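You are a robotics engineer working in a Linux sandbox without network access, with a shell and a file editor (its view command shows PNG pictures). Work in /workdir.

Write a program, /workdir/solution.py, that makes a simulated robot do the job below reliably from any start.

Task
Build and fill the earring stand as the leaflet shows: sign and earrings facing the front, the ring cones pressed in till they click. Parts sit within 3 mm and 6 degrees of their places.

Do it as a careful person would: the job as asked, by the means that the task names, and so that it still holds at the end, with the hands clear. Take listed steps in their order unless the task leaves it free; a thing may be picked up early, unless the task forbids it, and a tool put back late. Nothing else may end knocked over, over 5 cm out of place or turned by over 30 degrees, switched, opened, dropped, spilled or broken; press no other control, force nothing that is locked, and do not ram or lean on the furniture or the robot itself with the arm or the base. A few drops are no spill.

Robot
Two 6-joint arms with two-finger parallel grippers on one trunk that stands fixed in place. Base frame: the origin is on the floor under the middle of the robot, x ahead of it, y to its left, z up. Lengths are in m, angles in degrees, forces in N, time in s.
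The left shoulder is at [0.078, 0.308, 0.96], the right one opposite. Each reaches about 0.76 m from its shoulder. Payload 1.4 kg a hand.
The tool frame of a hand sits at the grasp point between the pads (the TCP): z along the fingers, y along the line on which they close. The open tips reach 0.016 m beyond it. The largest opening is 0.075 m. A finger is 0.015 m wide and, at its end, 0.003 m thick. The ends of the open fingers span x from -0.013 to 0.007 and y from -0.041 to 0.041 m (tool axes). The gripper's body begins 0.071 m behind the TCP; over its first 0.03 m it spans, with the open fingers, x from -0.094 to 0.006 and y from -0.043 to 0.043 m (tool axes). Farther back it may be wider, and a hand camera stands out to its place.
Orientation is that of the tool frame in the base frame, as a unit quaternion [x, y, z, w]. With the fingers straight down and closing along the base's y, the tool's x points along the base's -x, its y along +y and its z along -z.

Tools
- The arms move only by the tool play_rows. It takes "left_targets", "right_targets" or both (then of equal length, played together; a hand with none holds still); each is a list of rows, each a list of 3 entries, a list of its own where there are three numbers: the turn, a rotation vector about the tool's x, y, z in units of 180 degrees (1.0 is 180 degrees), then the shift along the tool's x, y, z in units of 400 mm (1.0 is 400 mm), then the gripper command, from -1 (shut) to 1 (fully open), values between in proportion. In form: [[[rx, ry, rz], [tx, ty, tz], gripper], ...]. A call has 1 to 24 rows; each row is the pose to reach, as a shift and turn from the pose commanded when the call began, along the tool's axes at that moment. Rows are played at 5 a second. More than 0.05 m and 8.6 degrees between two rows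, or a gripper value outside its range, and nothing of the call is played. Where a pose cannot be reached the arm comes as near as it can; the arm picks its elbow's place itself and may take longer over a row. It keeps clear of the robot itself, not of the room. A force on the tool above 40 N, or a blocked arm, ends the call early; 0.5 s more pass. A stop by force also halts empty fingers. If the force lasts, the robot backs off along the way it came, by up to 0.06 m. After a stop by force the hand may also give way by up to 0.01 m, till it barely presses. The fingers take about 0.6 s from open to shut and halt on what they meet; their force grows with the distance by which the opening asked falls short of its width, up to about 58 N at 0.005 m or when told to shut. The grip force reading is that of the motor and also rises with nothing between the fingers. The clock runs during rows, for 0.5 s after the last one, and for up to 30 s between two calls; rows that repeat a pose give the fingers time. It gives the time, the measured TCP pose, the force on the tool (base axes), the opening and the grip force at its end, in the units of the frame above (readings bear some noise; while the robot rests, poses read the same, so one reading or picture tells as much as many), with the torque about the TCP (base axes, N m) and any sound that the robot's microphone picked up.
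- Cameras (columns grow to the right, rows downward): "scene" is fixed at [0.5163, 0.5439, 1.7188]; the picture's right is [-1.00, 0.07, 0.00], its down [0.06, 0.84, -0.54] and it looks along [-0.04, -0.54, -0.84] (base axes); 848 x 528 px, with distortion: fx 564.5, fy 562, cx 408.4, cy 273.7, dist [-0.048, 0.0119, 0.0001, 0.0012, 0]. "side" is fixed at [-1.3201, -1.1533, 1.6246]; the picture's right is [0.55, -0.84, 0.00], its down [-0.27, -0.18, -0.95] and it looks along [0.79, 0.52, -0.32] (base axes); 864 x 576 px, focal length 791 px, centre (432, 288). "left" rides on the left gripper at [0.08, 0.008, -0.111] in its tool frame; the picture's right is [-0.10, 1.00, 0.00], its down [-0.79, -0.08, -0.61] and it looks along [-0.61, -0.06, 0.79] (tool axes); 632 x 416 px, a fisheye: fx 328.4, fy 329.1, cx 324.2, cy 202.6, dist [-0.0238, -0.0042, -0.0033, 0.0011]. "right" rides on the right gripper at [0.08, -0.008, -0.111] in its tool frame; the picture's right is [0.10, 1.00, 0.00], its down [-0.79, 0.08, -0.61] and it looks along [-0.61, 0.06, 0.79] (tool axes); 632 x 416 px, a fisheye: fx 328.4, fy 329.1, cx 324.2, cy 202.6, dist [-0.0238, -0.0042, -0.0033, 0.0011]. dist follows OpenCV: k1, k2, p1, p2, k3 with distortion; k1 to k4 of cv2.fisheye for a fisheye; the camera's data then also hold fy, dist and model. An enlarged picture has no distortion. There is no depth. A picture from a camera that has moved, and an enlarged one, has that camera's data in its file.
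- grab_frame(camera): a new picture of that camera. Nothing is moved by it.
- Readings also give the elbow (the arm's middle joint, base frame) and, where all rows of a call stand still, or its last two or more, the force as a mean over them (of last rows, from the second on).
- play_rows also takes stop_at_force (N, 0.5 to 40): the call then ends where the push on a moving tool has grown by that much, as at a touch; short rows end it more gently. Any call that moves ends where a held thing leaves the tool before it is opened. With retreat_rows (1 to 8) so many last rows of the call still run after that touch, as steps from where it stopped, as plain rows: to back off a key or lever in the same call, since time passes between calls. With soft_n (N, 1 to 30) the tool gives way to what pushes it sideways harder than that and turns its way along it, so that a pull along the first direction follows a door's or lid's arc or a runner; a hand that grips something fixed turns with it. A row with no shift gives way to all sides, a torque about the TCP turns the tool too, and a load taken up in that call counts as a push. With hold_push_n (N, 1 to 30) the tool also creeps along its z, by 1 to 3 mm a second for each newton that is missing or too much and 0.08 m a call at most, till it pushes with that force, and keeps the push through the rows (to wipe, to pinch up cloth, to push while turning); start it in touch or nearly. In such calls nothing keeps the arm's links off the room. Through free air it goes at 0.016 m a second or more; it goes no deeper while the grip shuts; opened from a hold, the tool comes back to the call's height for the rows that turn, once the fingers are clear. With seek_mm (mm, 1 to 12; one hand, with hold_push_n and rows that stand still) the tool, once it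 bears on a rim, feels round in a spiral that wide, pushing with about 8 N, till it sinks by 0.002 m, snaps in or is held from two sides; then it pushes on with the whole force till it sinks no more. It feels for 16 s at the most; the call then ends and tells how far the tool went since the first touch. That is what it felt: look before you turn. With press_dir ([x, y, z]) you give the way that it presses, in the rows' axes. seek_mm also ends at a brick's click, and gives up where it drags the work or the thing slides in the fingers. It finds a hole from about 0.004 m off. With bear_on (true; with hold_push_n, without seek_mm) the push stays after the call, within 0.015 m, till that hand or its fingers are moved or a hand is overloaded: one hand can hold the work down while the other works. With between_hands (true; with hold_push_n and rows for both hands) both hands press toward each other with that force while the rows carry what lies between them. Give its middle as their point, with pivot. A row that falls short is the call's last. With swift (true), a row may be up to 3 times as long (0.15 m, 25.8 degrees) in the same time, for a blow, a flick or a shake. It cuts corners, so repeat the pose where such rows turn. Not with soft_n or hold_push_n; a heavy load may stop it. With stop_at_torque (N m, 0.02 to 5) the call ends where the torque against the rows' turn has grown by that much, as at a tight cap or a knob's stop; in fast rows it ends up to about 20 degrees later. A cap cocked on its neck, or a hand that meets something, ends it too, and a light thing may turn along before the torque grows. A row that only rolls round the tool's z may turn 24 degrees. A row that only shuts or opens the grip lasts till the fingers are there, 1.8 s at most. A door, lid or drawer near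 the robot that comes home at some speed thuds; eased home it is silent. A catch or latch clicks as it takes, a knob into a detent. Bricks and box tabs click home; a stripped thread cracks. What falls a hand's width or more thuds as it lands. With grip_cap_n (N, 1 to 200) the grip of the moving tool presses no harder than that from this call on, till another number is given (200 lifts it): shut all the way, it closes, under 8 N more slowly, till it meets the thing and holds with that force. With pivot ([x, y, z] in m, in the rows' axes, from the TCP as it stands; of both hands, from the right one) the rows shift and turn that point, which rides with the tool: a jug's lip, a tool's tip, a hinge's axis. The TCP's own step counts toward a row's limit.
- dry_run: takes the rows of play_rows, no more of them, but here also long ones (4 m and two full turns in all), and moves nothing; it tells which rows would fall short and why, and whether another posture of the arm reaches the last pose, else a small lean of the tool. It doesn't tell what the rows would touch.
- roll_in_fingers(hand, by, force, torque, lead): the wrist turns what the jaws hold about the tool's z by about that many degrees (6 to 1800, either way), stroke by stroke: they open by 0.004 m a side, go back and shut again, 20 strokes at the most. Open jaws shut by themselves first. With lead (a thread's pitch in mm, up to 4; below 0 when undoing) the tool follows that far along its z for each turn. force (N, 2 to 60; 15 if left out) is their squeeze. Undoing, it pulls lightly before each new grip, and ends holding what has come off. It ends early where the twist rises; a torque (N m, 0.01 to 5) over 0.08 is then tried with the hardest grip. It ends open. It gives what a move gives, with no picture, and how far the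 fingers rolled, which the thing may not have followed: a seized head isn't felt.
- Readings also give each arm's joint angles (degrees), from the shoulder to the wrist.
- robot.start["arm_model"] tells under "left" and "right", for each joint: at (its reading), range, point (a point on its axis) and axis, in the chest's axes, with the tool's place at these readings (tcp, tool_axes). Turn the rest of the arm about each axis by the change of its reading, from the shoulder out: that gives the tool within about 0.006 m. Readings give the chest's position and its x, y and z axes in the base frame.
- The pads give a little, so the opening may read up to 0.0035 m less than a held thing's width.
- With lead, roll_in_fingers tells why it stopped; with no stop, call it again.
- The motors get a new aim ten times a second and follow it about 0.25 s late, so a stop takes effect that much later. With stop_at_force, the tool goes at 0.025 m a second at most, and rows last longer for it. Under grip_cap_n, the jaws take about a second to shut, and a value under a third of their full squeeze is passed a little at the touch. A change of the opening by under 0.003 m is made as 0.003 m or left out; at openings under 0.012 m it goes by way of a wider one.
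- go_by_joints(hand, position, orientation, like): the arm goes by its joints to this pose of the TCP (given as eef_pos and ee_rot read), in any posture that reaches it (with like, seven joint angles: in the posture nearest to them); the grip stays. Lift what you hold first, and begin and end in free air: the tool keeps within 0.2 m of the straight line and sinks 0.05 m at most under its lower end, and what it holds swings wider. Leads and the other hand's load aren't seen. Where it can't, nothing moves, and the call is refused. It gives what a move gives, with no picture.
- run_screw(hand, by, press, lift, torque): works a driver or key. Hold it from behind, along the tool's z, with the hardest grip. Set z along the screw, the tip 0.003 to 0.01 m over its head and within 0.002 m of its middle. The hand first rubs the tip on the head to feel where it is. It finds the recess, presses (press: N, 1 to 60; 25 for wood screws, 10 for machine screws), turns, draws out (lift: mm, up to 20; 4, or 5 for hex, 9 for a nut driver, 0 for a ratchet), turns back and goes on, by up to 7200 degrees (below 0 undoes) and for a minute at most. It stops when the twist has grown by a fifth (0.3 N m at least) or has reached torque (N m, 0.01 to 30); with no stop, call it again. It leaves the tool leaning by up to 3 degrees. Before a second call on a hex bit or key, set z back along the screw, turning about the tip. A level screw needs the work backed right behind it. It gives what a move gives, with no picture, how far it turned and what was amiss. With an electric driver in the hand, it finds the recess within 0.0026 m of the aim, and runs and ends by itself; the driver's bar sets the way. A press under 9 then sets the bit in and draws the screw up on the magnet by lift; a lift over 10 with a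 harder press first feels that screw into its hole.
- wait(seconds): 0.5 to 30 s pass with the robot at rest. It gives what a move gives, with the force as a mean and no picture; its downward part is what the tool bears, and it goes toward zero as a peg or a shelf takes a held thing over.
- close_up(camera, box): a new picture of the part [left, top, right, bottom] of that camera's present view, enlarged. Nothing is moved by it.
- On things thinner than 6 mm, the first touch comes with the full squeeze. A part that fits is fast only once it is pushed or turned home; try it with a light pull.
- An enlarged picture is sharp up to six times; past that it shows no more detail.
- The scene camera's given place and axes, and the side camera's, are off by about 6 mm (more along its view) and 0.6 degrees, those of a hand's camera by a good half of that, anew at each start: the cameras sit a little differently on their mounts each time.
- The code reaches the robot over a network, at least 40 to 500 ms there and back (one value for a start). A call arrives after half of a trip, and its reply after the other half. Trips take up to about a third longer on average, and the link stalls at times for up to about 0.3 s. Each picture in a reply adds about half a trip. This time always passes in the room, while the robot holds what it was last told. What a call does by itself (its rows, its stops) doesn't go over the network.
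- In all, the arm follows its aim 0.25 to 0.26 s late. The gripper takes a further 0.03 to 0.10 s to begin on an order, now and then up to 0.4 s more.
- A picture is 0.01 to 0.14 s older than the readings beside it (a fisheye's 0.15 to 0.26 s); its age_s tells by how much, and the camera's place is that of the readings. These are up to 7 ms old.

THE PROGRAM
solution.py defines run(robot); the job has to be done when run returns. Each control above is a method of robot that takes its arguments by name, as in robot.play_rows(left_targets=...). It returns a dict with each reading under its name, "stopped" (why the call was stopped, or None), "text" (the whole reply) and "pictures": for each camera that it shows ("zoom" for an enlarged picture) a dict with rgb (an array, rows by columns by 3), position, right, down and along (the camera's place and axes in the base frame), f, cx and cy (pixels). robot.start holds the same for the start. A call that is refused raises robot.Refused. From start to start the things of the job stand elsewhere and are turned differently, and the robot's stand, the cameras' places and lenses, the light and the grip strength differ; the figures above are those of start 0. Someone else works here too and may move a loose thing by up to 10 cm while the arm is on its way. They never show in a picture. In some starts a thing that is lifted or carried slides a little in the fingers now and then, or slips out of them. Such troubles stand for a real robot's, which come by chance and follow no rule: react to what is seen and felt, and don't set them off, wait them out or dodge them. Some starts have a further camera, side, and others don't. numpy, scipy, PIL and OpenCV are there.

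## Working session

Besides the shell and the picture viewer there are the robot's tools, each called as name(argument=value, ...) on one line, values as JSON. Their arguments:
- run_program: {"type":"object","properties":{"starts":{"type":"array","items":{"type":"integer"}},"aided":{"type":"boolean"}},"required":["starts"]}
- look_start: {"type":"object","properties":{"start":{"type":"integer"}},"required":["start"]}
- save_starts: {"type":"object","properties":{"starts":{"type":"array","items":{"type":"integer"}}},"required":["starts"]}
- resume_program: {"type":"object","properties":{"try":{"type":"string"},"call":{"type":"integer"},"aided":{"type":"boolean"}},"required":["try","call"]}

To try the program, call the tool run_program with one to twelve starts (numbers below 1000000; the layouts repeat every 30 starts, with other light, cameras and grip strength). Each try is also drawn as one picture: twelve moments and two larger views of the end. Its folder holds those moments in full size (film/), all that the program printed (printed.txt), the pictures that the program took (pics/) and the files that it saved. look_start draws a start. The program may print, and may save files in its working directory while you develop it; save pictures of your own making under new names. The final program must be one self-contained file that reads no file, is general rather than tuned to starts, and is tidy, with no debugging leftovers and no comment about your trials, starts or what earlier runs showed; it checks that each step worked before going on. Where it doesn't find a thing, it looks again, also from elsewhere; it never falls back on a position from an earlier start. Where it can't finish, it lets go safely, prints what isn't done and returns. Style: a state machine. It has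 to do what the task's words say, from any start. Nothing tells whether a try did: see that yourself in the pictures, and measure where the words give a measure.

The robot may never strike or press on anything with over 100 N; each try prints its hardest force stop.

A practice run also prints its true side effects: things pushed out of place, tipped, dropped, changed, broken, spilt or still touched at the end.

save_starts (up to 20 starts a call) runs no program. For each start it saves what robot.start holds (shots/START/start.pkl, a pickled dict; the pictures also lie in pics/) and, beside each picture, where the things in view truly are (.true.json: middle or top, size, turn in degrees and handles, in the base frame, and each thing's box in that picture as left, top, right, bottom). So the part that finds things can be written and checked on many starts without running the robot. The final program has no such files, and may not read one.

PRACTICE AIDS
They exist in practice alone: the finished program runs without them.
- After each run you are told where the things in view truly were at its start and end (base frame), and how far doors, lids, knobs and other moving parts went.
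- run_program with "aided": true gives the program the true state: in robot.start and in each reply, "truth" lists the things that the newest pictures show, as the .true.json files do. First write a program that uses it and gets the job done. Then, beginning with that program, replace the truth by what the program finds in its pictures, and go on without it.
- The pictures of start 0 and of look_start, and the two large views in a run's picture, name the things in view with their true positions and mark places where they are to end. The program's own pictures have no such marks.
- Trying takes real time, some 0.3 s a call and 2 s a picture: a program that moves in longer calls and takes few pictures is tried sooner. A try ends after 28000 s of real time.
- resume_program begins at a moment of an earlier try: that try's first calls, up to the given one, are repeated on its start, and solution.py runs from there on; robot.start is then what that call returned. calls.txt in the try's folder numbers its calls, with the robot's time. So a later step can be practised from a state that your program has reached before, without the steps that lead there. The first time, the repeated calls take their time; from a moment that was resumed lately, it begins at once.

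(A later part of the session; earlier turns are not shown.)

View /tmp/a.png

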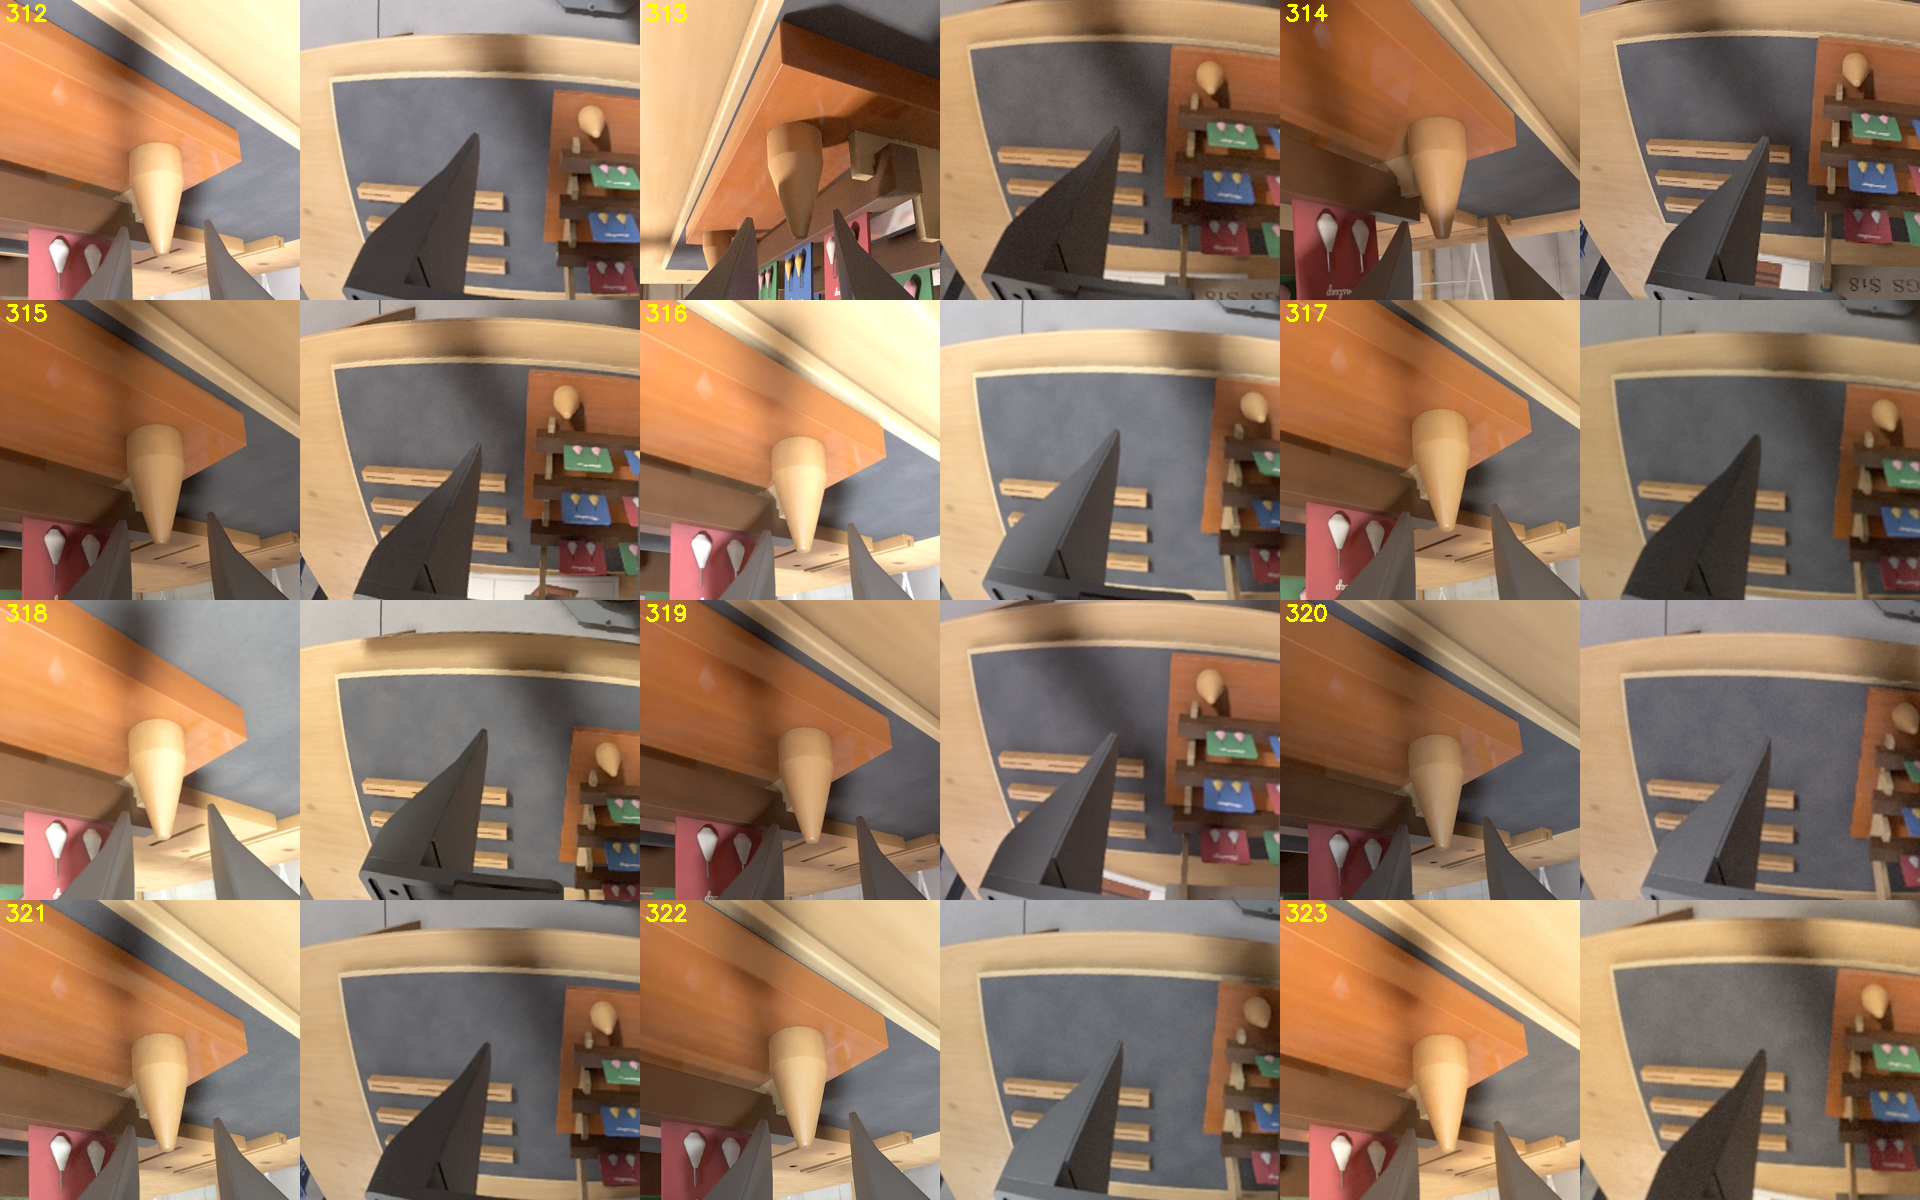

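run_program(starts=[324,325,326,327,328,329])

```text
start 324: the program ran to its end; ended at 1486 s after 783 calls; force stops 0; side effects: none; picture: runs/043_start324/film.png
truly, at the start (base frame, m): stepped cheek middle [0.438, 0.14, 0.843], turned -90.0 degrees; stepped cheek middle [0.438, 0.195, 0.843], turned -90.0 degrees; slotted card rail middle [0.27, 0.215, 0.763], turned -90.0 degrees; slotted card rail middle [0.275, -0.05, 0.763], turned -90.0 degrees; slotted card rail middle [0.422, -0.482, 0.751], turned 7.0 degrees; earring sign middle [0.425, 0.305, 0.777], turned 0.0 degrees; red earring card middle [0.372, -0.389, 0.783], turned -90.0 degrees; blue earring card middle [0.372, -0.317, 0.783], turned -90.0 degrees; green earring card middle [0.372, -0.245, 0.783], turned -90.0 degrees; green earring card middle [0.427, -0.245, 0.783], turned -90.0 degrees; red earring card middle [0.427, -0.389, 0.783], turned -90.0 degrees; blue earring card middle [0.427, -0.317, 0.783], turned -90.0 degrees; blue earring card middle [0.482, -0.317, 0.783], turned -90.0 degrees; green earring card middle [0.482, -0.245, 0.783], turned -90.0 degrees; red earring card middle [0.482, -0.389, 0.783], turned -90.0 degrees; ring cone middle [0.405, 0.25, 0.787], turned -90.0 degrees
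truly, at the end (base frame, m): stepped cheek middle [0.448, -0.147, 0.847], turned -90.0 degrees; stepped cheek middle [0.449, 0.049, 0.847], turned -90.0 degrees; slotted card rail middle [0.434, -0.05, 0.822], turned -90.0 degrees; slotted card rail middle [0.472, -0.05, 0.85], turned -90.0 degrees; slotted card rail middle [0.396, -0.05, 0.794], turned 90.0 degrees; earring sign middle [0.504, -0.049, 0.928], turned -90.0 degrees; red earring card middle [0.468, -0.112, 0.878], turned -90.0 degrees; blue earring card middle [0.469, 0.012, 0.878], turned -90.0 degrees; green earring card middle [0.468, -0.05, 0.878], turned -90.0 degrees; green earring card middle [0.431, 0.012, 0.85], turned -90.0 degrees; red earring card middle [0.43, -0.05, 0.85], turned -90.0 degrees; blue earring card middle [0.43, -0.112, 0.85], turned -90.0 degrees; blue earring card middle [0.392, -0.05, 0.822], turned -90.0 degrees; green earring card middle [0.392, -0.112, 0.822], turned -90.0 degrees; red earring card middle [0.393, 0.012, 0.822], turned -90.0 degrees; ring cone middle [0.355, -0.134, 0.792], turned -90.0 degrees
The earring stand is built and filled.

start 325: the program ran to its end; ended at 1485 s after 900 calls; force stops 0; side effects: none; picture: runs/043_start325/film.png
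truly, at the start (base frame, m): stepped cheek middle [0.538, 0.19, 0.843], turned -90.0 degrees; stepped cheek middle [0.538, 0.245, 0.843], turned -90.0 degrees; slotted card rail middle [0.37, 0.265, 0.763], turned -90.0 degrees; slotted card rail middle [0.375, 0.0, 0.763], turned -90.0 degrees; slotted card rail middle [0.477, -0.415, 0.759], turned -13.0 degrees; earring sign middle [0.525, 0.355, 0.777], turned 0.0 degrees; red earring card middle [0.472, -0.339, 0.783], turned -90.0 degrees; blue earring card middle [0.472, -0.267, 0.783], turned -90.0 degrees; green earring card middle [0.472, -0.195, 0.783], turned -90.0 degrees; green earring card middle [0.527, -0.195, 0.783], turned -90.0 degrees; red earring card middle [0.527, -0.339, 0.783], turned -90.0 degrees; blue earring card middle [0.527, -0.267, 0.783], turned -90.0 degrees; blue earring card middle [0.582, -0.267, 0.783], turned -90.0 degrees; green earring card middle [0.582, -0.195, 0.783], turned -90.0 degrees; red earring card middle [0.582, -0.339, 0.783], turned -90.0 degrees; ring cone middle [0.505, 0.3, 0.787], turned -90.0 degrees
truly, at the end (base frame, m): stepped cheek middle [0.456, -0.082, 0.847], turned -90.0 degrees; stepped cheek middle [0.458, 0.114, 0.847], turned -90.0 degrees; slotted card rail middle [0.443, 0.016, 0.822], turned -91.0 degrees; slotted card rail middle [0.48, 0.016, 0.85], turned -91.0 degrees; slotted card rail middle [0.405, 0.016, 0.794], turned 89.0 degrees; earring sign middle [0.513, 0.016, 0.928], turned -91.0 degrees; red earring card middle [0.476, -0.046, 0.878], turned -91.0 degrees; blue earring card middle [0.477, 0.078, 0.878], turned -91.0 degrees; green earring card middle [0.477, 0.015, 0.878], turned -91.0 degrees; green earring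 card middle [0.439, 0.077, 0.85], turned -91.0 degrees; red earring card middle [0.439, 0.015, 0.85], turned -91.0 degrees; blue earring card middle [0.438, -0.047, 0.85], turned -91.0 degrees; blue earring card middle [0.401, 0.016, 0.822], turned -91.0 degrees; green earring card middle [0.4, -0.046, 0.822], turned -91.0 degrees; red earring card middle [0.401, 0.077, 0.822], turned -91.0 degrees; ring cone middle [0.363, -0.068, 0.792], turned -91.0 degrees
fetch: the card has slid in the fingers
fetch: the card has slid in the fingers
fit_in: the card has slid in the fingers
The earring stand is built and filled.

start 326: the program ran to its end; ended at 1786 s after 881 calls; force stops 0; side effects: none; picture: runs/043_start326/film.png
truly, at the start (base frame, m): stepped cheek middle [0.538, 0.24, 0.843], turned -90.0 degrees; stepped cheek middle [0.538, 0.295, 0.843], turned -90.0 degrees; slotted card rail middle [0.369, 0.388, 0.763], turned 92.0 degrees; slotted card rail middle [0.375, 0.05, 0.763], turned -90.0 degrees; slotted card rail middle [0.385, -0.215, 0.763], turned -90.0 degrees; earring sign middle [0.525, 0.405, 0.777], turned 0.0 degrees; red earring card middle [0.472, -0.289, 0.783], turned -90.0 degrees; blue earring card middle [0.472, -0.217, 0.783], turned -90.0 degrees; green earring card middle [0.472, -0.145, 0.783], turned -90.0 degrees; green earring card middle [0.527, -0.145, 0.783], turned -90.0 degrees; red earring card middle [0.527, -0.289, 0.783], turned -90.0 degrees; blue earring card middle [0.527, -0.217, 0.783], turned -90.0 degrees; blue earring card middle [0.582, -0.217, 0.783], turned -90.0 degrees; green earring card middle [0.582, -0.145, 0.783], turned -90.0 degrees; red earring card middle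 [0.582, -0.289, 0.783], turned -90.0 degrees; ring cone middle [0.505, 0.35, 0.787], turned -90.0 degrees
truly, at the end (base frame, m): stepped cheek middle [0.458, -0.054, 0.847], turned -90.0 degrees; stepped cheek middle [0.457, 0.142, 0.847], turned -90.0 degrees; slotted card rail middle [0.405, 0.043, 0.794], turned 90.0 degrees; slotted card rail middle [0.48, 0.044, 0.85], turned -90.0 degrees; slotted card rail middle [0.442, 0.044, 0.822], turned -90.0 degrees; earring sign middle [0.513, 0.044, 0.928], turned -90.0 degrees; red earring card middle [0.477, -0.018, 0.878], turned -90.0 degrees; blue earring card middle [0.476, 0.107, 0.878], turned -90.0 degrees; green earring card middle [0.477, 0.044, 0.878], turned -90.0 degrees; green earring card middle [0.438, 0.106, 0.85], turned -90.0 degrees; red earring card middle [0.439, 0.044, 0.85], turned -90.0 degrees; blue earring card middle [0.439, -0.018, 0.85], turned -90.0 degrees; blue earring card middle [0.401, 0.043, 0.822], turned -90.0 degrees; green earring card middle [0.401, -0.019, 0.822], turned -90.0 degrees; red earring card middle [0.401, 0.105, 0.822], turned -90.0 degrees; ring cone middle [0.364, -0.042, 0.792], turned -90.0 degrees
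fit_in: the card has slid in the fingers
The earring stand is built and filled.

start 327: the program ran to its end; ended at 1848 s after 929 calls; force stops 0; side effects: none; picture: runs/043_start327/film.png
truly, at the start (base frame, m): stepped cheek middle [0.488, 0.14, 0.843], turned -90.0 degrees; stepped cheek middle [0.488, 0.195, 0.843], turned -90.0 degrees; slotted card rail middle [0.32, 0.215, 0.763], turned -90.0 degrees; slotted card rail middle [0.312, -0.066, 0.763], turned 106.0 degrees; slotted card rail middle [0.394, -0.464, 0.751], turned -178.0 degrees; earring sign middle [0.475, 0.305, 0.777], turned 0.0 degrees; red earring card middle [0.422, -0.389, 0.783], turned -90.0 degrees; blue earring card middle [0.422, -0.317, 0.783], turned -90.0 degrees; green earring card middle [0.422, -0.245, 0.783], turned -90.0 degrees; green earring card middle [0.477, -0.245, 0.783], turned -90.0 degrees; red earring card middle [0.477, -0.389, 0.783], turned -90.0 degrees; blue earring card middle [0.477, -0.317, 0.783], turned -90.0 degrees; blue earring card middle [0.532, -0.317, 0.783], turned -90.0 degrees; green earring card middle [0.532, -0.245, 0.783], turned -90.0 degrees; red earring card middle [0.532, -0.389, 0.783], turned -90.0 degrees; ring cone middle [0.455, 0.25, 0.787], turned -90.0 degrees
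truly, at the end (base frame, m): stepped cheek middle [0.437, -0.118, 0.847], turned -90.0 degrees; stepped cheek middle [0.436, 0.078, 0.847], turned -90.0 degrees; slotted card rail middle [0.422, -0.02, 0.822], turned -90.0 degrees; slotted card rail middle [0.46, -0.02, 0.85], turned -90.0 degrees; slotted card rail middle [0.384, -0.021, 0.794], turned -90.0 degrees; earring sign middle [0.493, -0.02, 0.928], turned -90.0 degrees; red earring card middle [0.456, -0.083, 0.878], turned -90.0 degrees; blue earring card middle [0.456, 0.041, 0.878], turned -90.0 degrees; green earring card middle [0.456, -0.021, 0.878], turned -90.0 degrees; green earring card middle [0.418, 0.041, 0.85], turned -90.0 degrees; red earring card middle [0.418, -0.021, 0.85], turned -90.0 degrees; blue earring card middle [0.418, -0.083, 0.85], turned -90.0 degrees; blue earring card middle [0.38, -0.021, 0.822], turned -90.0 degrees; green earring card middle [0.38, -0.083, 0.822], turned -90.0 degrees; red earring card middle [0.379, 0.041, 0.822], turned -90.0 degrees; ring cone middle [0.343, -0.105, 0.792], turned -89.0 degrees
fetch: the rail is not where it was
The earring stand is built and filled.

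start 328: the program ran to its end; ended at 1595 s after 794 calls; force stops 0; side effects: none; picture: runs/043_start328/film.png
truly, at the start (base frame, m): stepped cheek middle [0.538, 0.14, 0.843], turned -90.0 degrees; stepped cheek middle [0.538, 0.195, 0.843], turned -90.0 degrees; slotted card rail middle [0.337, 0.252, 0.763], turned 64.0 degrees; slotted card rail middle [0.35, -0.149, 0.763], turned 86.0 degrees; slotted card rail middle [0.397, -0.355, 0.763], turned 85.0 degrees; earring sign middle [0.525, 0.305, 0.777], turned 0.0 degrees; red earring card middle [0.472, -0.389, 0.783], turned -90.0 degrees; blue earring card middle [0.472, -0.317, 0.783], turned -90.0 degrees; green earring card middle [0.472, -0.245, 0.783], turned -90.0 degrees; green earring card middle [0.527, -0.245, 0.783], turned -90.0 degrees; red earring card middle [0.527, -0.389, 0.783], turned -90.0 degrees; blue earring card middle [0.527, -0.317, 0.783], turned -90.0 degrees; blue earring card middle [0.582, -0.317, 0.783], turned -90.0 degrees; green earring card middle [0.582, -0.245, 0.783], turned -90.0 degrees; red earring card middle [0.582, -0.389, 0.783], turned -90.0 degrees; ring cone middle [0.505, 0.25, 0.787], turned -90.0 degrees
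truly, at the end (base frame, m): stepped cheek middle [0.445, -0.115, 0.847], turned -90.0 degrees; stepped cheek middle [0.445, 0.081, 0.847], turned -90.0 degrees; slotted card rail middle [0.392, -0.018, 0.794], turned -90.0 degrees; slotted card rail middle [0.468, -0.017, 0.85], turned -90.0 degrees; slotted card rail middle [0.43, -0.018, 0.822], turned -90.0 degrees; earring sign middle [0.501, -0.017, 0.928], turned -90.0 degrees; red earring card middle [0.465, -0.079, 0.878], turned -90.0 degrees; blue earring card middle [0.465, 0.046, 0.878], turned -90.0 degrees; green earring card middle [0.465, -0.017, 0.878], turned -90.0 degrees; green earring card middle [0.427, 0.044, 0.85], turned -90.0 degrees; red earring card middle [0.427, -0.018, 0.85], turned -90.0 degrees; blue earring card middle [0.427, -0.08, 0.85], turned -90.0 degrees; blue earring card middle [0.389, -0.019, 0.822], turned -90.0 degrees; green earring card middle [0.389, -0.081, 0.822], turned -90.0 degrees; red earring card middle [0.389, 0.043, 0.822], turned -90.0 degrees; ring cone middle [0.352, -0.103, 0.792], turned -89.0 degrees
The earring stand is built and filled.

start 329: the program ran to its end; ended at 2421 s after 1120 calls; force stops 0; side effects: none; picture: runs/043_start329/film.png
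truly, at the start (base frame, m): stepped cheek middle [0.538, 0.19, 0.843], turned -90.0 degrees; stepped cheek middle [0.538, 0.245, 0.843], turned -90.0 degrees; slotted card rail middle [0.37, 0.265, 0.763], turned -90.0 degrees; slotted card rail middle [0.375, 0.0, 0.763], turned -90.0 degrees; slotted card rail middle [0.433, -0.425, 0.748], turned 4.0 degrees; earring sign middle [0.525, 0.355, 0.777], turned 0.0 degrees; red earring card middle [0.472, -0.339, 0.783], turned -90.0 degrees; blue earring card middle [0.472, -0.267, 0.783], turned -90.0 degrees; green earring card middle [0.472, -0.195, 0.783], turned -90.0 degrees; green earring card middle [0.527, -0.195, 0.783], turned -90.0 degrees; red earring card middle [0.527, -0.339, 0.783], turned -90.0 degrees; blue earring card middle [0.527, -0.267, 0.783], turned -90.0 degrees; blue earring card middle [0.582, -0.267, 0.783], turned -90.0 degrees; green earring card middle [0.582, -0.195, 0.783], turned -90.0 degrees; red earring card middle [0.582, -0.339, 0.783], turned -90.0 degrees; ring cone middle [0.505, 0.3, 0.787], turned -90.0 degrees
truly, at the end (base frame, m): stepped cheek middle [0.446, -0.069, 0.856], turned -87.0 degrees; stepped cheek middle [0.44, 0.127, 0.849], turned -87.0 degrees; slotted card rail middle [0.426, 0.026, 0.829], turned -89.0 degrees; slotted card rail middle [0.466, 0.029, 0.854], turned -88.0 degrees; slotted card rail middle [0.411, -0.123, 0.763], turned 0.0 degrees; earring sign middle [0.505, 0.037, 0.93], turned -86.0 degrees; red earring card middle [0.471, -0.032, 0.883], turned -88.0 degrees; blue earring card middle [0.467, 0.092, 0.881], turned -88.0 degrees; green earring card middle [0.469, 0.03, 0.882], turned -88.0 degrees; green earring card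 middle [0.428, 0.088, 0.854], turned -89.0 degrees; red earring card middle [0.429, 0.027, 0.857], turned -89.0 degrees; blue earring card middle [0.43, -0.035, 0.859], turned -89.0 degrees; blue earring card middle [0.583, -0.267, 0.783], turned -90.0 degrees; green earring card middle [0.369, -0.357, 0.755], turned -89.0 degrees; red earring card middle [0.583, -0.339, 0.783], turned -90.0 degrees; ring cone middle [0.505, 0.3, 0.787], turned -90.0 degrees
fetch: the rail is not where it was
fit_in: the card has slid in the fingers
fit_in: the card does not go in
fit_in: the base is not where it was
survey: a base is not found
survey: a base is not found
survey: a base is not found
survey: a base is not found
survey: a base is not found
survey: a base is not found
Not done: right cheek, left cheek, top rail, middle rail, bottom rail, sign, red card of the top row, green card of the top row, blue card of the top row, blue card of the middle row, red card of the middle row, green card of the middle row, green card of the bottom row, blue card of the bottom row, red card of the bottom row, right ring cone, left ring cone.
```

View /workdir/runs/043_start329/film.png

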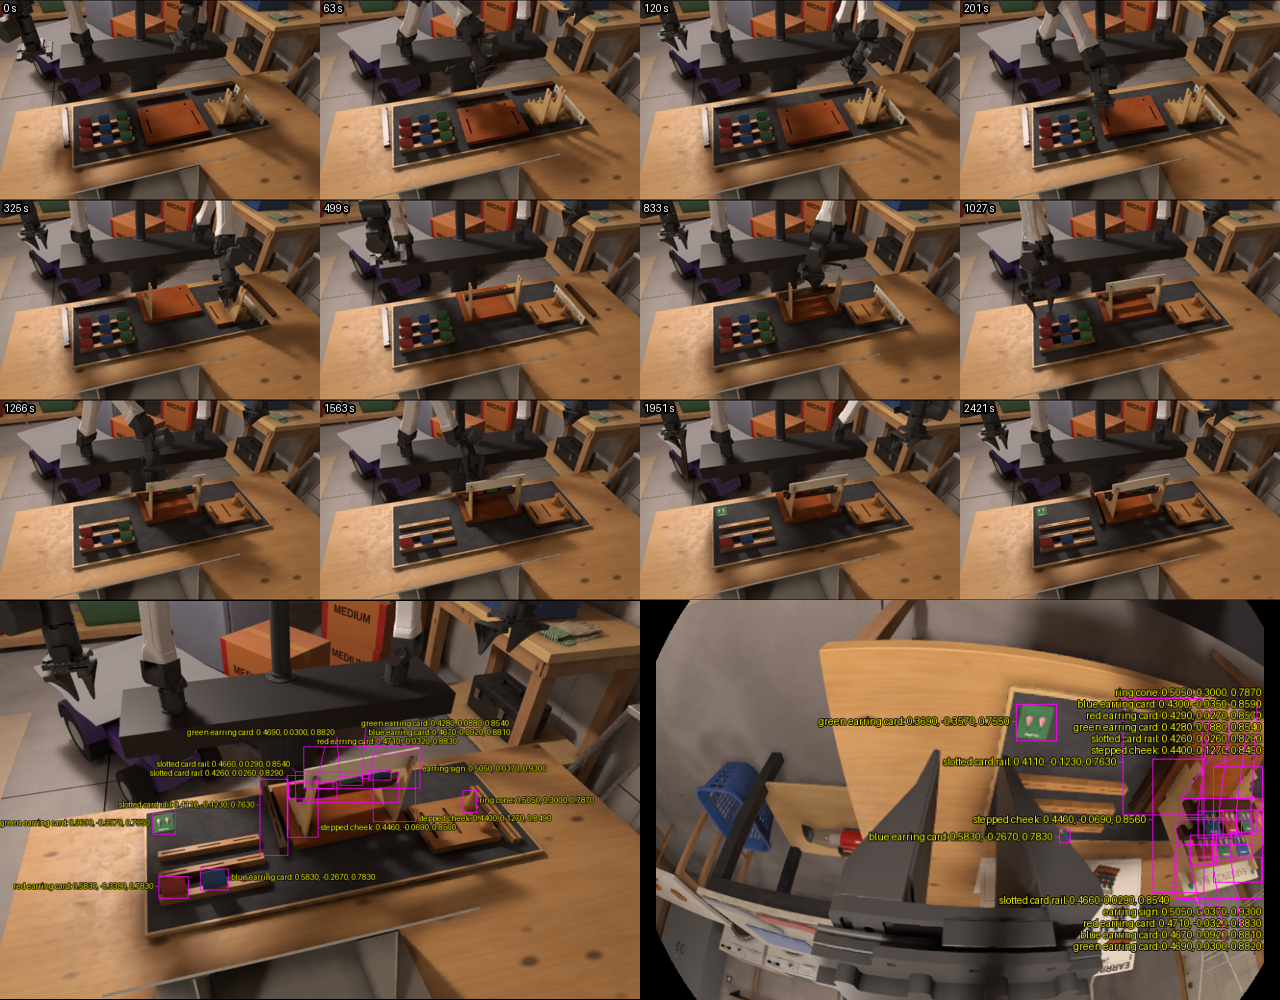

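```bash
cd /workdir; ls runs/043_start329 runs/043_start329/film; ls runs/043_start329/pics | wc -l; cat dev/seg.sh; wc -l runs/043_start329/calls.txt; head -5 runs/043_start329/calls.txt | cut -c1-300; cat dev/lib.py | head -80
```

```text
runs/043_start329:
calls.txt
film
film.png
pics
printed.txt
solution.py

runs/043_start329/film:
00_0s.png
01_63s.png
02_120s.png
03_201s.png
04_325s.png
05_499s.png
06_833s.png
07_1027s.png
08_1266s.png
09_1563s.png
10_1951s.png
11_2421s.png
932
#!/bin/bash
# seg.sh run start from to [width]
grep -v -E "~cand|~review${6:-| look}" /workdir/runs/$(printf %03d $1)_start$2/log.txt | awk -F'[][]' -v a=$3 -v b=$4 '/^\[/{p=($2>=a && $2<=b)} p' | cut -c1-${5:-250}
1120 runs/043_start329/calls.txt
1 0.2 s grab_frame
2 6.8 s play_rows
3 10.6 s play_rows
4 10.8 s grab_frame
5 11.2 s grab_frame
for f in open('/workdir/dev/core').read().split(): exec(open('/workdir/'+f).read())
import pickle,sys,glob,json,os,time
from PIL import Image
np.set_printoptions(precision=2,suppress=True,linewidth=220)
def reading(r,s): return pose(r[s+'_eef_pos'],Rotation.from_quat(r[s+'_ee_rot']).as_matrix())
def rundir(a):
    a=str(a); return glob.glob('/workdir/runs/%03d_*%s'%(int(a.split(':')[0]),'start'+a.split(':')[1] if ':' in a else ''))[0]
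def load_pic(f):
    c = json.load(open(f.replace('.png', '.json'))); c = {k: (np.array(v) if isinstance(v, list) else v) for k, v in c.items()}
    c['rgb'] = np.array(Image.open(f).convert('RGB')); return c
def save_row(ims, f='/tmp/a.png', cols=None):
    cols = cols or len(ims); h = max(i.shape[0] for i in ims); w = max(i.shape[1] for i in ims)
    M = np.zeros((h * ((len(ims) + cols - 1) // cols), w * cols, 3), np.uint8)
    for k, i in enumerate(ims): M[h * (k // cols):h * (k // cols) + i.shape[0], w * (k % cols):w * (k % cols) + i.shape[1]] = i
    Image.fromarray(M).save(f)
```

```bash
cd /workdir; wc -l src/*.py; cat src/f_job.py | head -420
```

```text
   154 src/a_base.py
   249 src/b_shapes.py
   146 src/b_shapes_dev.py
    86 src/c_finder.py
   277 src/c_vision.py
   186 src/d_arm.py
    20 src/d_screen.py
    72 src/dev.py
    19 src/devview.py
   551 src/e_bench.py
    30 src/exp_arm.py
   609 src/f_job.py
  2399 total


# ---------------------------------------------------------------- handling


class Hands:
    """The skills that the job is made of."""

    def __init__(self, arms, bench):
        self.arms, self.bench = arms, bench

    def go_home(self, arm):
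        home = at(230, 470 if arm.side == "left" else -470, 1020, hand_turn(0, 10))
        if gap(arm.tool, home)[0] > 60 * MM:
            self.bench.travel(arm, home)

    def make_way_for(self, arm):
        for other in self.arms:
            if other is not arm:
                self.go_home(other)

    def overlook(self, arm, ahead, aside, height, lean):
        """Looks at the tray from a place above it (mm from its middle), and returns what the camera saw."""
        self.make_way_for(arm)
        x, y, z = self.bench.tray.frame[:3, 3] / MM + (ahead, aside * (1 if arm.side == "left" else -1), height)
        tools = [at(np.clip(x, 255 + max(2 * lean, 0), 450), y, z + higher, hand_turn(0, lean + more))
                 for higher in (0, 40, 80) for more in range(0, 25, 3)]
        points = self.bench.hand_points(75, arm.load, arm.load and arm.grip_pose())
        for tool in tools:
            if arm.posture(tool)[1] > 2 and self.bench.clearance(apply(tool, points), arm.load) > 15:
                break
        self.bench.travel(arm, tool, None if arm.load else 75)
        if not len(arm.sights):
            arm.find_mount(arm.pictures() + [View(arm.robot.start["pictures"][arm.side])])
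        sight = self.bench.look(arm, None).sights[0]
        arm.grey = self.bench.grey_in(sight)
        sight = sight._replace(camera=Body(None, arm.camera.frame), grey=arm.grey)
        self.bench.read_colours(sight)
        return sight

    def approach(self, arm, target, look, point, tolerance, opening=None):
        """Brings the hand to a pose that is measured anew with each look, till a point is near enough to its place."""
        if not self.bench.other_hands(arm):
            self.make_way_for(arm)
        height = next((h for h in (45, 30, 20) if arm.posture(raised(target(), h))[1] > 2.5), 12)
        self.bench.travel(arm, raised(target(), height), opening)
        look()
        for _ in range(6):
            aimed = target()
            arm.land(aimed)
            look()
            arm.correct(aimed, 0.9)
            error = difference(arm.tool @ inv(target()) @ pose(point()), pose(point()))
            self.note("hover", error)
            if np.abs(error[:2]).max() < tolerance * MM and np.abs(error[3:]).max() < 0.7 * tolerance * DEG:
                return
            if error[2] > 10 * MM:
                break
        if np.abs(error[:3]).max() > 6 * MM:
            raise Trouble(f"the {arm.side} hand does not get to its place")

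    def seize(self, arm, part, grip):
        """Looks at a part from just above it, and closes the fingers on it."""
        kind, planned, shares = part.kind, part.frame, []
        handed = self.bench.tray not in part.lineage()

        def point():
            return (part.frame @ grip.frame)[:3, 3]

        def hover():
            return part.frame @ at(*grip.up * kind.hover) @ grip.frame

        def look_at_handed():
            fit = self.bench.look(arm, point(), {part.parent: OFFERED / (1 + len(shares))})
            shares.append(fit.agreement(part)[0])
            if kind is RAIL_KIND and len(shares) == 1:
                self.bench.check_side(fit.sights[0], part)
            if shares[-1] < 0.3:
                raise Trouble(f"the {part.name} is not seen in the other hand")

        def look():
            fit = self.bench.look(arm, point(), {part: RESTING if part.frame[2, 2] > math.cos(3 * DEG) else ASKEW})
            shares.append(fit.agreement(part)[0])
            if part.parent is self.bench.tray and kind.rests and (len(shares) == 1 or shares[-1] < shares[-2] - 0.12):
                self.bench.search_nearby(fit.sights[0], part)
            self.bench.confirm(fit, part)
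            if (gap(part.frame, planned) > (8 * MM, 6 * DEG)).any():
                raise Moved(f"the {part.name} has moved")

        self.approach(arm, hover, look_at_handed if handed else look, point, min(2.0, grip.room / 2),
                      grip.width + 2 * grip.room)
        if not handed:
            part.berths.append((part.parent, part.local))
        arm.slide(part.frame @ grip.frame)
        arm.set_grip(0, kind.squeeze)
        self.note("grip %.1f" % arm.width, difference(arm.tool, part.frame @ grip.frame))
        if abs(arm.width - grip.width + 1) > 3.5:
            raise Trouble(f"the fingers did not close on the {part.name}")
        arm.hold(part, grip.frame)

    def look_at_load(self, arm, focus, scale, doubts=None, pivot=0.0):
        """Measures how the load sits in the hand, and where the bodies are that it has to meet."""
        part, before = arm.load, arm.grip_pose()
        if arm.width < arm.held_width / 2:
            raise Trouble(f"the {part.name} has slipped out")
        doubt = np.hstack([scale * IN_HAND, spread(turn=(0, pivot, 0))])
        fit = self.bench.look(arm, focus, {part: carried(doubt, inv(before)), **(doubts or {})})
        share = fit.agreement(part)[0]
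        if share < max(0.62, arm.best_match - 0.09):
            self.bench.search_hand(fit.sights[0], arm, far=share < 0.62)
        if share >= 0.62:
            arm.last_seen, arm.best_match = part.local, max(share, arm.best_match)
        if doubts:
            self.bench.confirm(fit, self.bench.base)
        if (gap(arm.grip_pose(), before) > (8 * MM, 8 * DEG)).any():
            raise Moved(f"the {part.name} has slid in the fingers")

    def lift(self, arm):
        """Draws a part up. The arm is led as if it bore some newtons, or it would pull askew and jam the part."""
        part, start, point = arm.load, arm.load.frame, arm.grip_pose()[:3, 3]
        for force in (2.3, 5, 1):
            arm.push(start, point, force * EZ, 2)
            arm.push(raised(start, part.kind.depth + 2), point, force * EZ, 5)
            self.note("lifted", difference(part.frame, start))
            if part.frame[2, 3] - start[2, 3] > 0.7 * part.kind.depth * MM:
                arm.push(raised(start, part.kind.depth + 14), point, force * EZ, 3)
                return self.look_at_load(arm, part.frame[:3, 3], 1.0)
            arm.push(start, point, -1 * EZ, 5)
        self.release(arm, part.berths[-1][0])
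        raise Trouble(f"the {part.name} is stuck")

    def release(self, arm, support):
        part, opening = arm.load, arm.load.kind.opening(arm.width + 1)
        arm.relax()
        part.rest_on(support, part.frame)
        arm.load = None
        arm.set_grip(opening)
        arm.slide(raised(arm.tool, part.kind.hover), 6)

    def draw_back(self, arm):
        """Takes an empty hand away from the other one."""
        with suppress(Trouble):
            arm.slide(arm.tool @ at(z=-45), 6)
        self.go_home(arm)

    def pass_over(self, giver, taker, grip):
        """The taker grips the part that the giver holds out, and the giver draws back from it."""
        part = giver.load
        self.seize(taker, part, grip)
        giver.load = None
        giver.set_grip(part.kind.opening(giver.width + 1))
        self.draw_back(giver)
        self.look_at_load(taker, part.frame[:3, 3], 1.0)

    def set_down(self, arm, place):
        part = arm.load
        self.approach(arm, lambda: raised(place, 8) @ arm.grip_pose(), lambda: self.look_at_load(arm, None, 0.4),
                      lambda: place[:3, 3], 4.0)
        arm.push(raised(place, -3), np.zeros(3), np.zeros(3), 6)
        arm.push(pose(part.frame[:3, 3], place[:3, :3]), np.zeros(3), -2 * EZ, 3)
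        self.release(arm, self.bench.tray)
        part.rest_on(self.bench.tray, pose(np.r_[part.frame[:2, 3], place[2, 3]], place[:3, :3]))

    def lay_aside(self, arm):
        """Lowers the load, as it is held, onto a free spot and lets it go there."""
        part, grip = arm.load, arm.grip_pose()
        places = self.bench.spots_for(arm)
        if not places:
            raise Trouble(f"there is no room to put the {part.name} down")
        self.bench.travel(arm, raised(places[0], 30) @ grip)
        arm.slide(places[0] @ grip)
        self.release(arm, self.bench.tray)
        with suppress(Trouble):
            arm.slide(raised(arm.tool, 50), 6)

    def draw(self, arm, place):
        """Draws the held base over the tray. It trails the grip at its side, and the soft arm falls short."""
        base, start, slack = arm.load, arm.load.frame, arm.slack
        side = np.sign(arm.grip_pose()[1, 3])
        beyond = place @ at(-4, -4 * side, 0, turned(-1.8 * side))
        count = int(gap(start, place)[0] / (12 * MM)) + 1
        for share in np.minimum(np.arange(1, count + 3) / count, 1):
            aimed = blend(start, beyond, share) @ arm.grip_pose()
            arm.play(np.linspace(arm.command, arm.drive(aimed), 5)[1:])
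            arm.correct(aimed, 0.6, 12)
        arm.slack = slack
        self.release(arm, self.bench.tray)
        base.rest_on(self.bench.tray, pose(np.r_[base.frame[:2, 3], place[2, 3]], rot(rotvec(base.frame) * EZ)))
        self.bench.look(arm, None, {base: spread((4, 4, 0), (0, 0, 2))})

    def insert(self, arm, seat, doubts, sweeps):
        """Sets the held part down tilted beside its seat, slides it till it catches, rights it and presses it home.

        Tells whether it went in."""
        part, kind = arm.load, arm.load.kind
        toe = np.array(kind.toe) * MM

        def stage(shift, tilted):
            return seat() @ kind.staged(shift, tilted)

        def toe_offset():
            return (apply(inv(seat()) @ part.frame, toe) - toe) / MM

        def past(sweep):
            return toe_offset() @ sweep.way > sweep.beyond + kind.ledge and toe_offset()[2] > kind.depth - 3

        def missed(sweep):
            """The toe may only seem to have run past the seat, where the part has turned in the fingers."""
            if past(sweep):
                look(2 * kind.pivot)
                self.trace.append("L" + str(toe_offset().round(1)))
            return past(sweep)

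        def highest():
            return kind.heights(inv(seat()) @ part.frame).max()

        def push(shift, tilted, sideways, rows):
            arm.push(stage(shift, tilted), toe, seat()[:3, :3] @ (sideways - kind.down * EZ), rows)
            self.trace.append(str(((apply(inv(seat()) @ part.frame, toe) - toe) / MM).round(1)))

        def slide(sweep, later):
            aside = -sum(other.way * other.offset for other in later)
            count = max(3, round((sweep.offset + sweep.beyond) / 3))
            caught = max(min(kind.slack - 2, 3), min(highest(), sweep.drop + 5) - 0.5 * sweep.drop)
            for step in range(1, count + 1):
                along = step / count * (sweep.offset + sweep.beyond) - sweep.offset
                force = sweep.way * kind.sideways * min(step / 3, 1)
                push(aside + along * sweep.way + toe_offset()[2] * EZ, [sweep, *later], force, 4)
                if missed(sweep):
                    return False
                if sweep.beyond and highest() < caught:
                    break
            lower = max(sum(other.drop for other in later), toe_offset()[2] - sweep.drop)
            push(aside + 0.6 * along * sweep.way + lower * EZ, later, sweep.way * kind.sideways / 2, 7)
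            return not missed(sweep)

        def look(pivot=0.0):
            self.look_at_load(arm, apply(seat(), toe), 0.4, doubts, pivot)

        def press():
            push(np.zeros(3), [], np.zeros(3), 5)
            arm.push(seat(), np.mean(kind.ends, 0) * MM, -1.5 * kind.down * EZ, 4)
            arm.push(part.frame, toe, -0.5 * EZ, 3)
            look(kind.pivot)
            self.note(" ".join(self.trace) + "\n      pressed", difference(inv(seat()) @ part.frame, np.eye(4)))
            self.trace.clear()
            return highest()

        start = kind.offset(sweeps)
        self.approach(arm, lambda: stage(start + 5 * EZ, sweeps) @ arm.grip_pose(), look, lambda: apply(seat(), toe),
                      tolerance=1.3)
        arm.push(stage(start - 2 * EZ, sweeps), toe, np.zeros(3), 7)
        self.trace = []
        push(start, sweeps, np.zeros(3), 3)
        if not all(slide(sweep, sweeps[index + 1:]) for index, sweep in enumerate(sweeps)):
            self.note(" ".join(self.trace) + "\n      pressed MISSED", np.r_[toe_offset() * MM, 0, 0, 0])
            return False
        last, left = sweeps[-1], press()
        for sign in (-1, 1, -1):
            if kind.slack < left < kind.depth - max(2, sweeps[0].drop - 3):
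                slide(last._replace(way=sign * last.way, offset=0), [])
                left = press()
        return left <= kind.slack and np.abs(toe_offset()[:2]).max() < kind.ledge + 2

    def seat_load(self, arm, seat, doubts):
        """Inserts the held part; if it does not go in, lifts it and tries again."""
        part, kind = arm.load, arm.load.kind
        rooms = [self.bench.room_to_enter(arm, part, seat(), arm.grip_pose(), arm.width, way) for way in kind.tactics]
        tactics = [way for way, room in zip(kind.tactics, rooms) if room >= min(5, max(rooms))]
        for sweeps in (tactics * 3)[:3]:
            try:
                if self.insert(arm, seat, doubts, sweeps):
                    return
            except Trouble:
                with suppress(Trouble):
                    arm.push(raised(part.frame, kind.depth + 4), arm.grip_pose()[:3, 3], 2 * EZ, 7)
                raise
            self.note("FAILED", np.zeros(6))
            arm.push(raised(seat(), kind.depth + 8), arm.grip_pose()[:3, 3], 3 * EZ, 7)
        raise Trouble(f"the {part.name} does not go in")

    def click_in(self, arm, seat):
        """Presses harder and harder till the held part is heard to snap in."""
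        for force in (8, 11, 14, 18, 22, 27, 31):
            if "snap" not in arm.heard:
                arm.push(seat, np.zeros(3), -force * EZ, 4, strict=False)
                self.note("press %d %s" % (force, arm.heard), difference(arm.load.frame, seat))
        arm.push(seat, np.zeros(3), -1 * EZ, 4, strict=False)
        return "snap" in arm.heard


# ---------------------------------------------------------------- the job

CARD_ROWS = {"top": ("red", "green", "blue"), "middle": ("blue", "red", "green"), "bottom": ("green", "blue", "red")}
WORKING_DISTANCE = 0.42
VIEWPOINTS = [[(-210, aside, 230, -9) for aside in (110, 350)], [(-130, aside, 240, 5) for aside in (30, 230, 430)]]


@dataclass(eq=False)
class Seat:
    """A place on the stand, in the frame of the base or of the part in another seat, with the part that is in it."""

    name: str
    kind: Kind
    local: np.ndarray
    support: object = None
    colour: str = None
    part: Part = None

    def takes(self, part):
        return part.kind is self.kind and part.colour == self.colour


def leaflet():
    """The seats in the order in which the leaflet fills them."""
    sides = (("right", -1), ("left", 1))
    cheeks = [Seat(f"{name} cheek", CHEEK_KIND, at(CHEEK_X, side * CHEEK_Y)) for name, side in sides]
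    rails = [Seat(f"{name} rail", RAIL_KIND, at(CHEEK_X + x, 0, z - STEP_NOTCH - RAIL_NOTCH))
             for name, (x, z) in zip(CARD_ROWS, STEPS[::-1])]
    sign = Seat("sign", SIGN_KIND, at(CHEEK_X + FORK[0], 0, FORK[1] - FORK_DEPTH - SIGN_NOTCH))
    slots = [at(0, place * CARD_PITCH, RAIL_HEIGHT - CARD_DEPTH) for place in (-1, 0, 1)]
    cards = [Seat(f"{colour} card of the {name} row", CARD_KIND, slot, rail, colour)
             for rail, name in zip(rails, CARD_ROWS) for slot, colour in zip(slots, CARD_ROWS[name])]
    cones = [Seat(f"{name} ring cone", CONE_KIND, at(HOLE_X, side * HOLE_Y)) for name, side in sides]
    return cheeks + rails + [sign] + cards + cones


class Job:
    """The state machine: each state is a method that returns the next one."""

    PATIENCE = 8

    def __init__(self, robot):
        self.robot, self.faults = robot, (Trouble, robot.Refused, np.linalg.LinAlgError)
        self.arms = [Arm(robot, side) for side in ("left", "right")]
        self.seats = leaflet()
        self.bench = self.hands = None
        self.arm = self.part = self.grip = self.place = self.places = self.seat = self.then = None
        self.troubles = self.plans = self.most_filled = 0
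        self.inspected = self.regrip = False

    def run(self):
        state = self.locate_kit
        while state:
            try:
                state = state()
            except self.faults as trouble:
                print(f"{state.__name__}: {trouble}")
                self.hands.note("TROUBLE " + str(trouble), np.zeros(6))
                self.troubles += 1
                if self.troubles > self.PATIENCE:
                    state = self.give_up
                elif isinstance(trouble, Moved):
                    state = self.plan
                else:
                    self.regrip, state = state == self.fit_in, self.recover

    def locate_kit(self):
        for camera in ("scene", "side", "left", "right") * 2:
            if camera in self.robot.start["pictures"]:
                self.bench = Bench.seen_in(View(self.robot.grab_frame(camera=camera)["pictures"][camera]), self.arms)
                if self.bench:
                    self.hands = Hands(self.arms, self.bench)
                    return self.calibrate
        print("The kit is not found; nothing is done.")
        return None

    def calibrate(self):
        for arm in self.arms:
            self.hands.go_home(arm)
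        for arm in self.arms:
            self.hands.overlook(arm, -170, 230, 200, 25)
        return self.survey

    def survey(self):
        """Checks the whole bench from above, and from more places if a part is missing or troubles pile up."""
        sights = []
        for viewpoints, enough in zip(VIEWPOINTS, (55, 15)):
            sights += [self.hands.overlook(arm, *viewpoint) for arm in self.arms[::-1] for viewpoint in viewpoints]
            if self.troubles < 3 or viewpoints is VIEWPOINTS[-1]:
                self.bench.review(sights, enough)
                if not self.bench.lost:
                    break
        for seat in self.seats:
            if seat.part and not self.sits_well(seat, seat.part, leeway=1.7):
                seat.part = None
        if self.bench.lost:
            raise Trouble(f"a {self.bench.lost[0].name} is not found")
        return self.plan

    def support_of(self, seat):
        return seat.support.part if seat.support else self.bench.base

    def is_ready(self, seat):
        """Whether what a seat is made of is in place."""
        if seat.kind in (RAIL_KIND, SIGN_KIND):
            return all(other.part for other in self.seats if other.kind is CHEEK_KIND)
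        return self.support_of(seat) is not None

    def sits_well(self, seat, part, leeway=1.0):
        """A part that is down at its seat's height is held in place sideways, more closely than pictures can tell."""
        if part in self.bench.lost or part.parent is not self.support_of(seat):
            return False
        off = inv(seat.local) @ part.local
        if leeway == 1 or np.abs(off[:3, 3]).max() > 2.5 * MM: self.hands.note("sits " + seat.name, difference(off, np.eye(4)))
        return (np.abs(part.kind.heights(off)).max() < leeway * 3.5 and np.abs(off[:2, 3]).max() < part.kind.ledge * MM
                and off[2, 2] > math.cos(leeway * 7 * DEG))

    def working_place(self):
        """Where the base has to lie for the arms to reach all of its seats."""
        kit = self.bench.tray.frame
        wanted = apply(inv(kit), (WORKING_DISTANCE, 0.02, kit[2, 3])) / MM
        return kit @ at(np.clip(wanted[0], -110, 0), np.clip(wanted[1], -12, 33), BASE_HEIGHT)

    def go_on(self, arm, places, then):
        """Goes on with a part that is in a hand: to one of some places if the grip allows it, else to a new grip."""
        bench, part = self.bench, arm.load
        self.arm, self.part, self.places = arm, part, places
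        direct = [(place, part.kind.snap, then) for _, place in places]
        detours = [(place, 0, self.restock) for place in bench.free_stock(part)]
```

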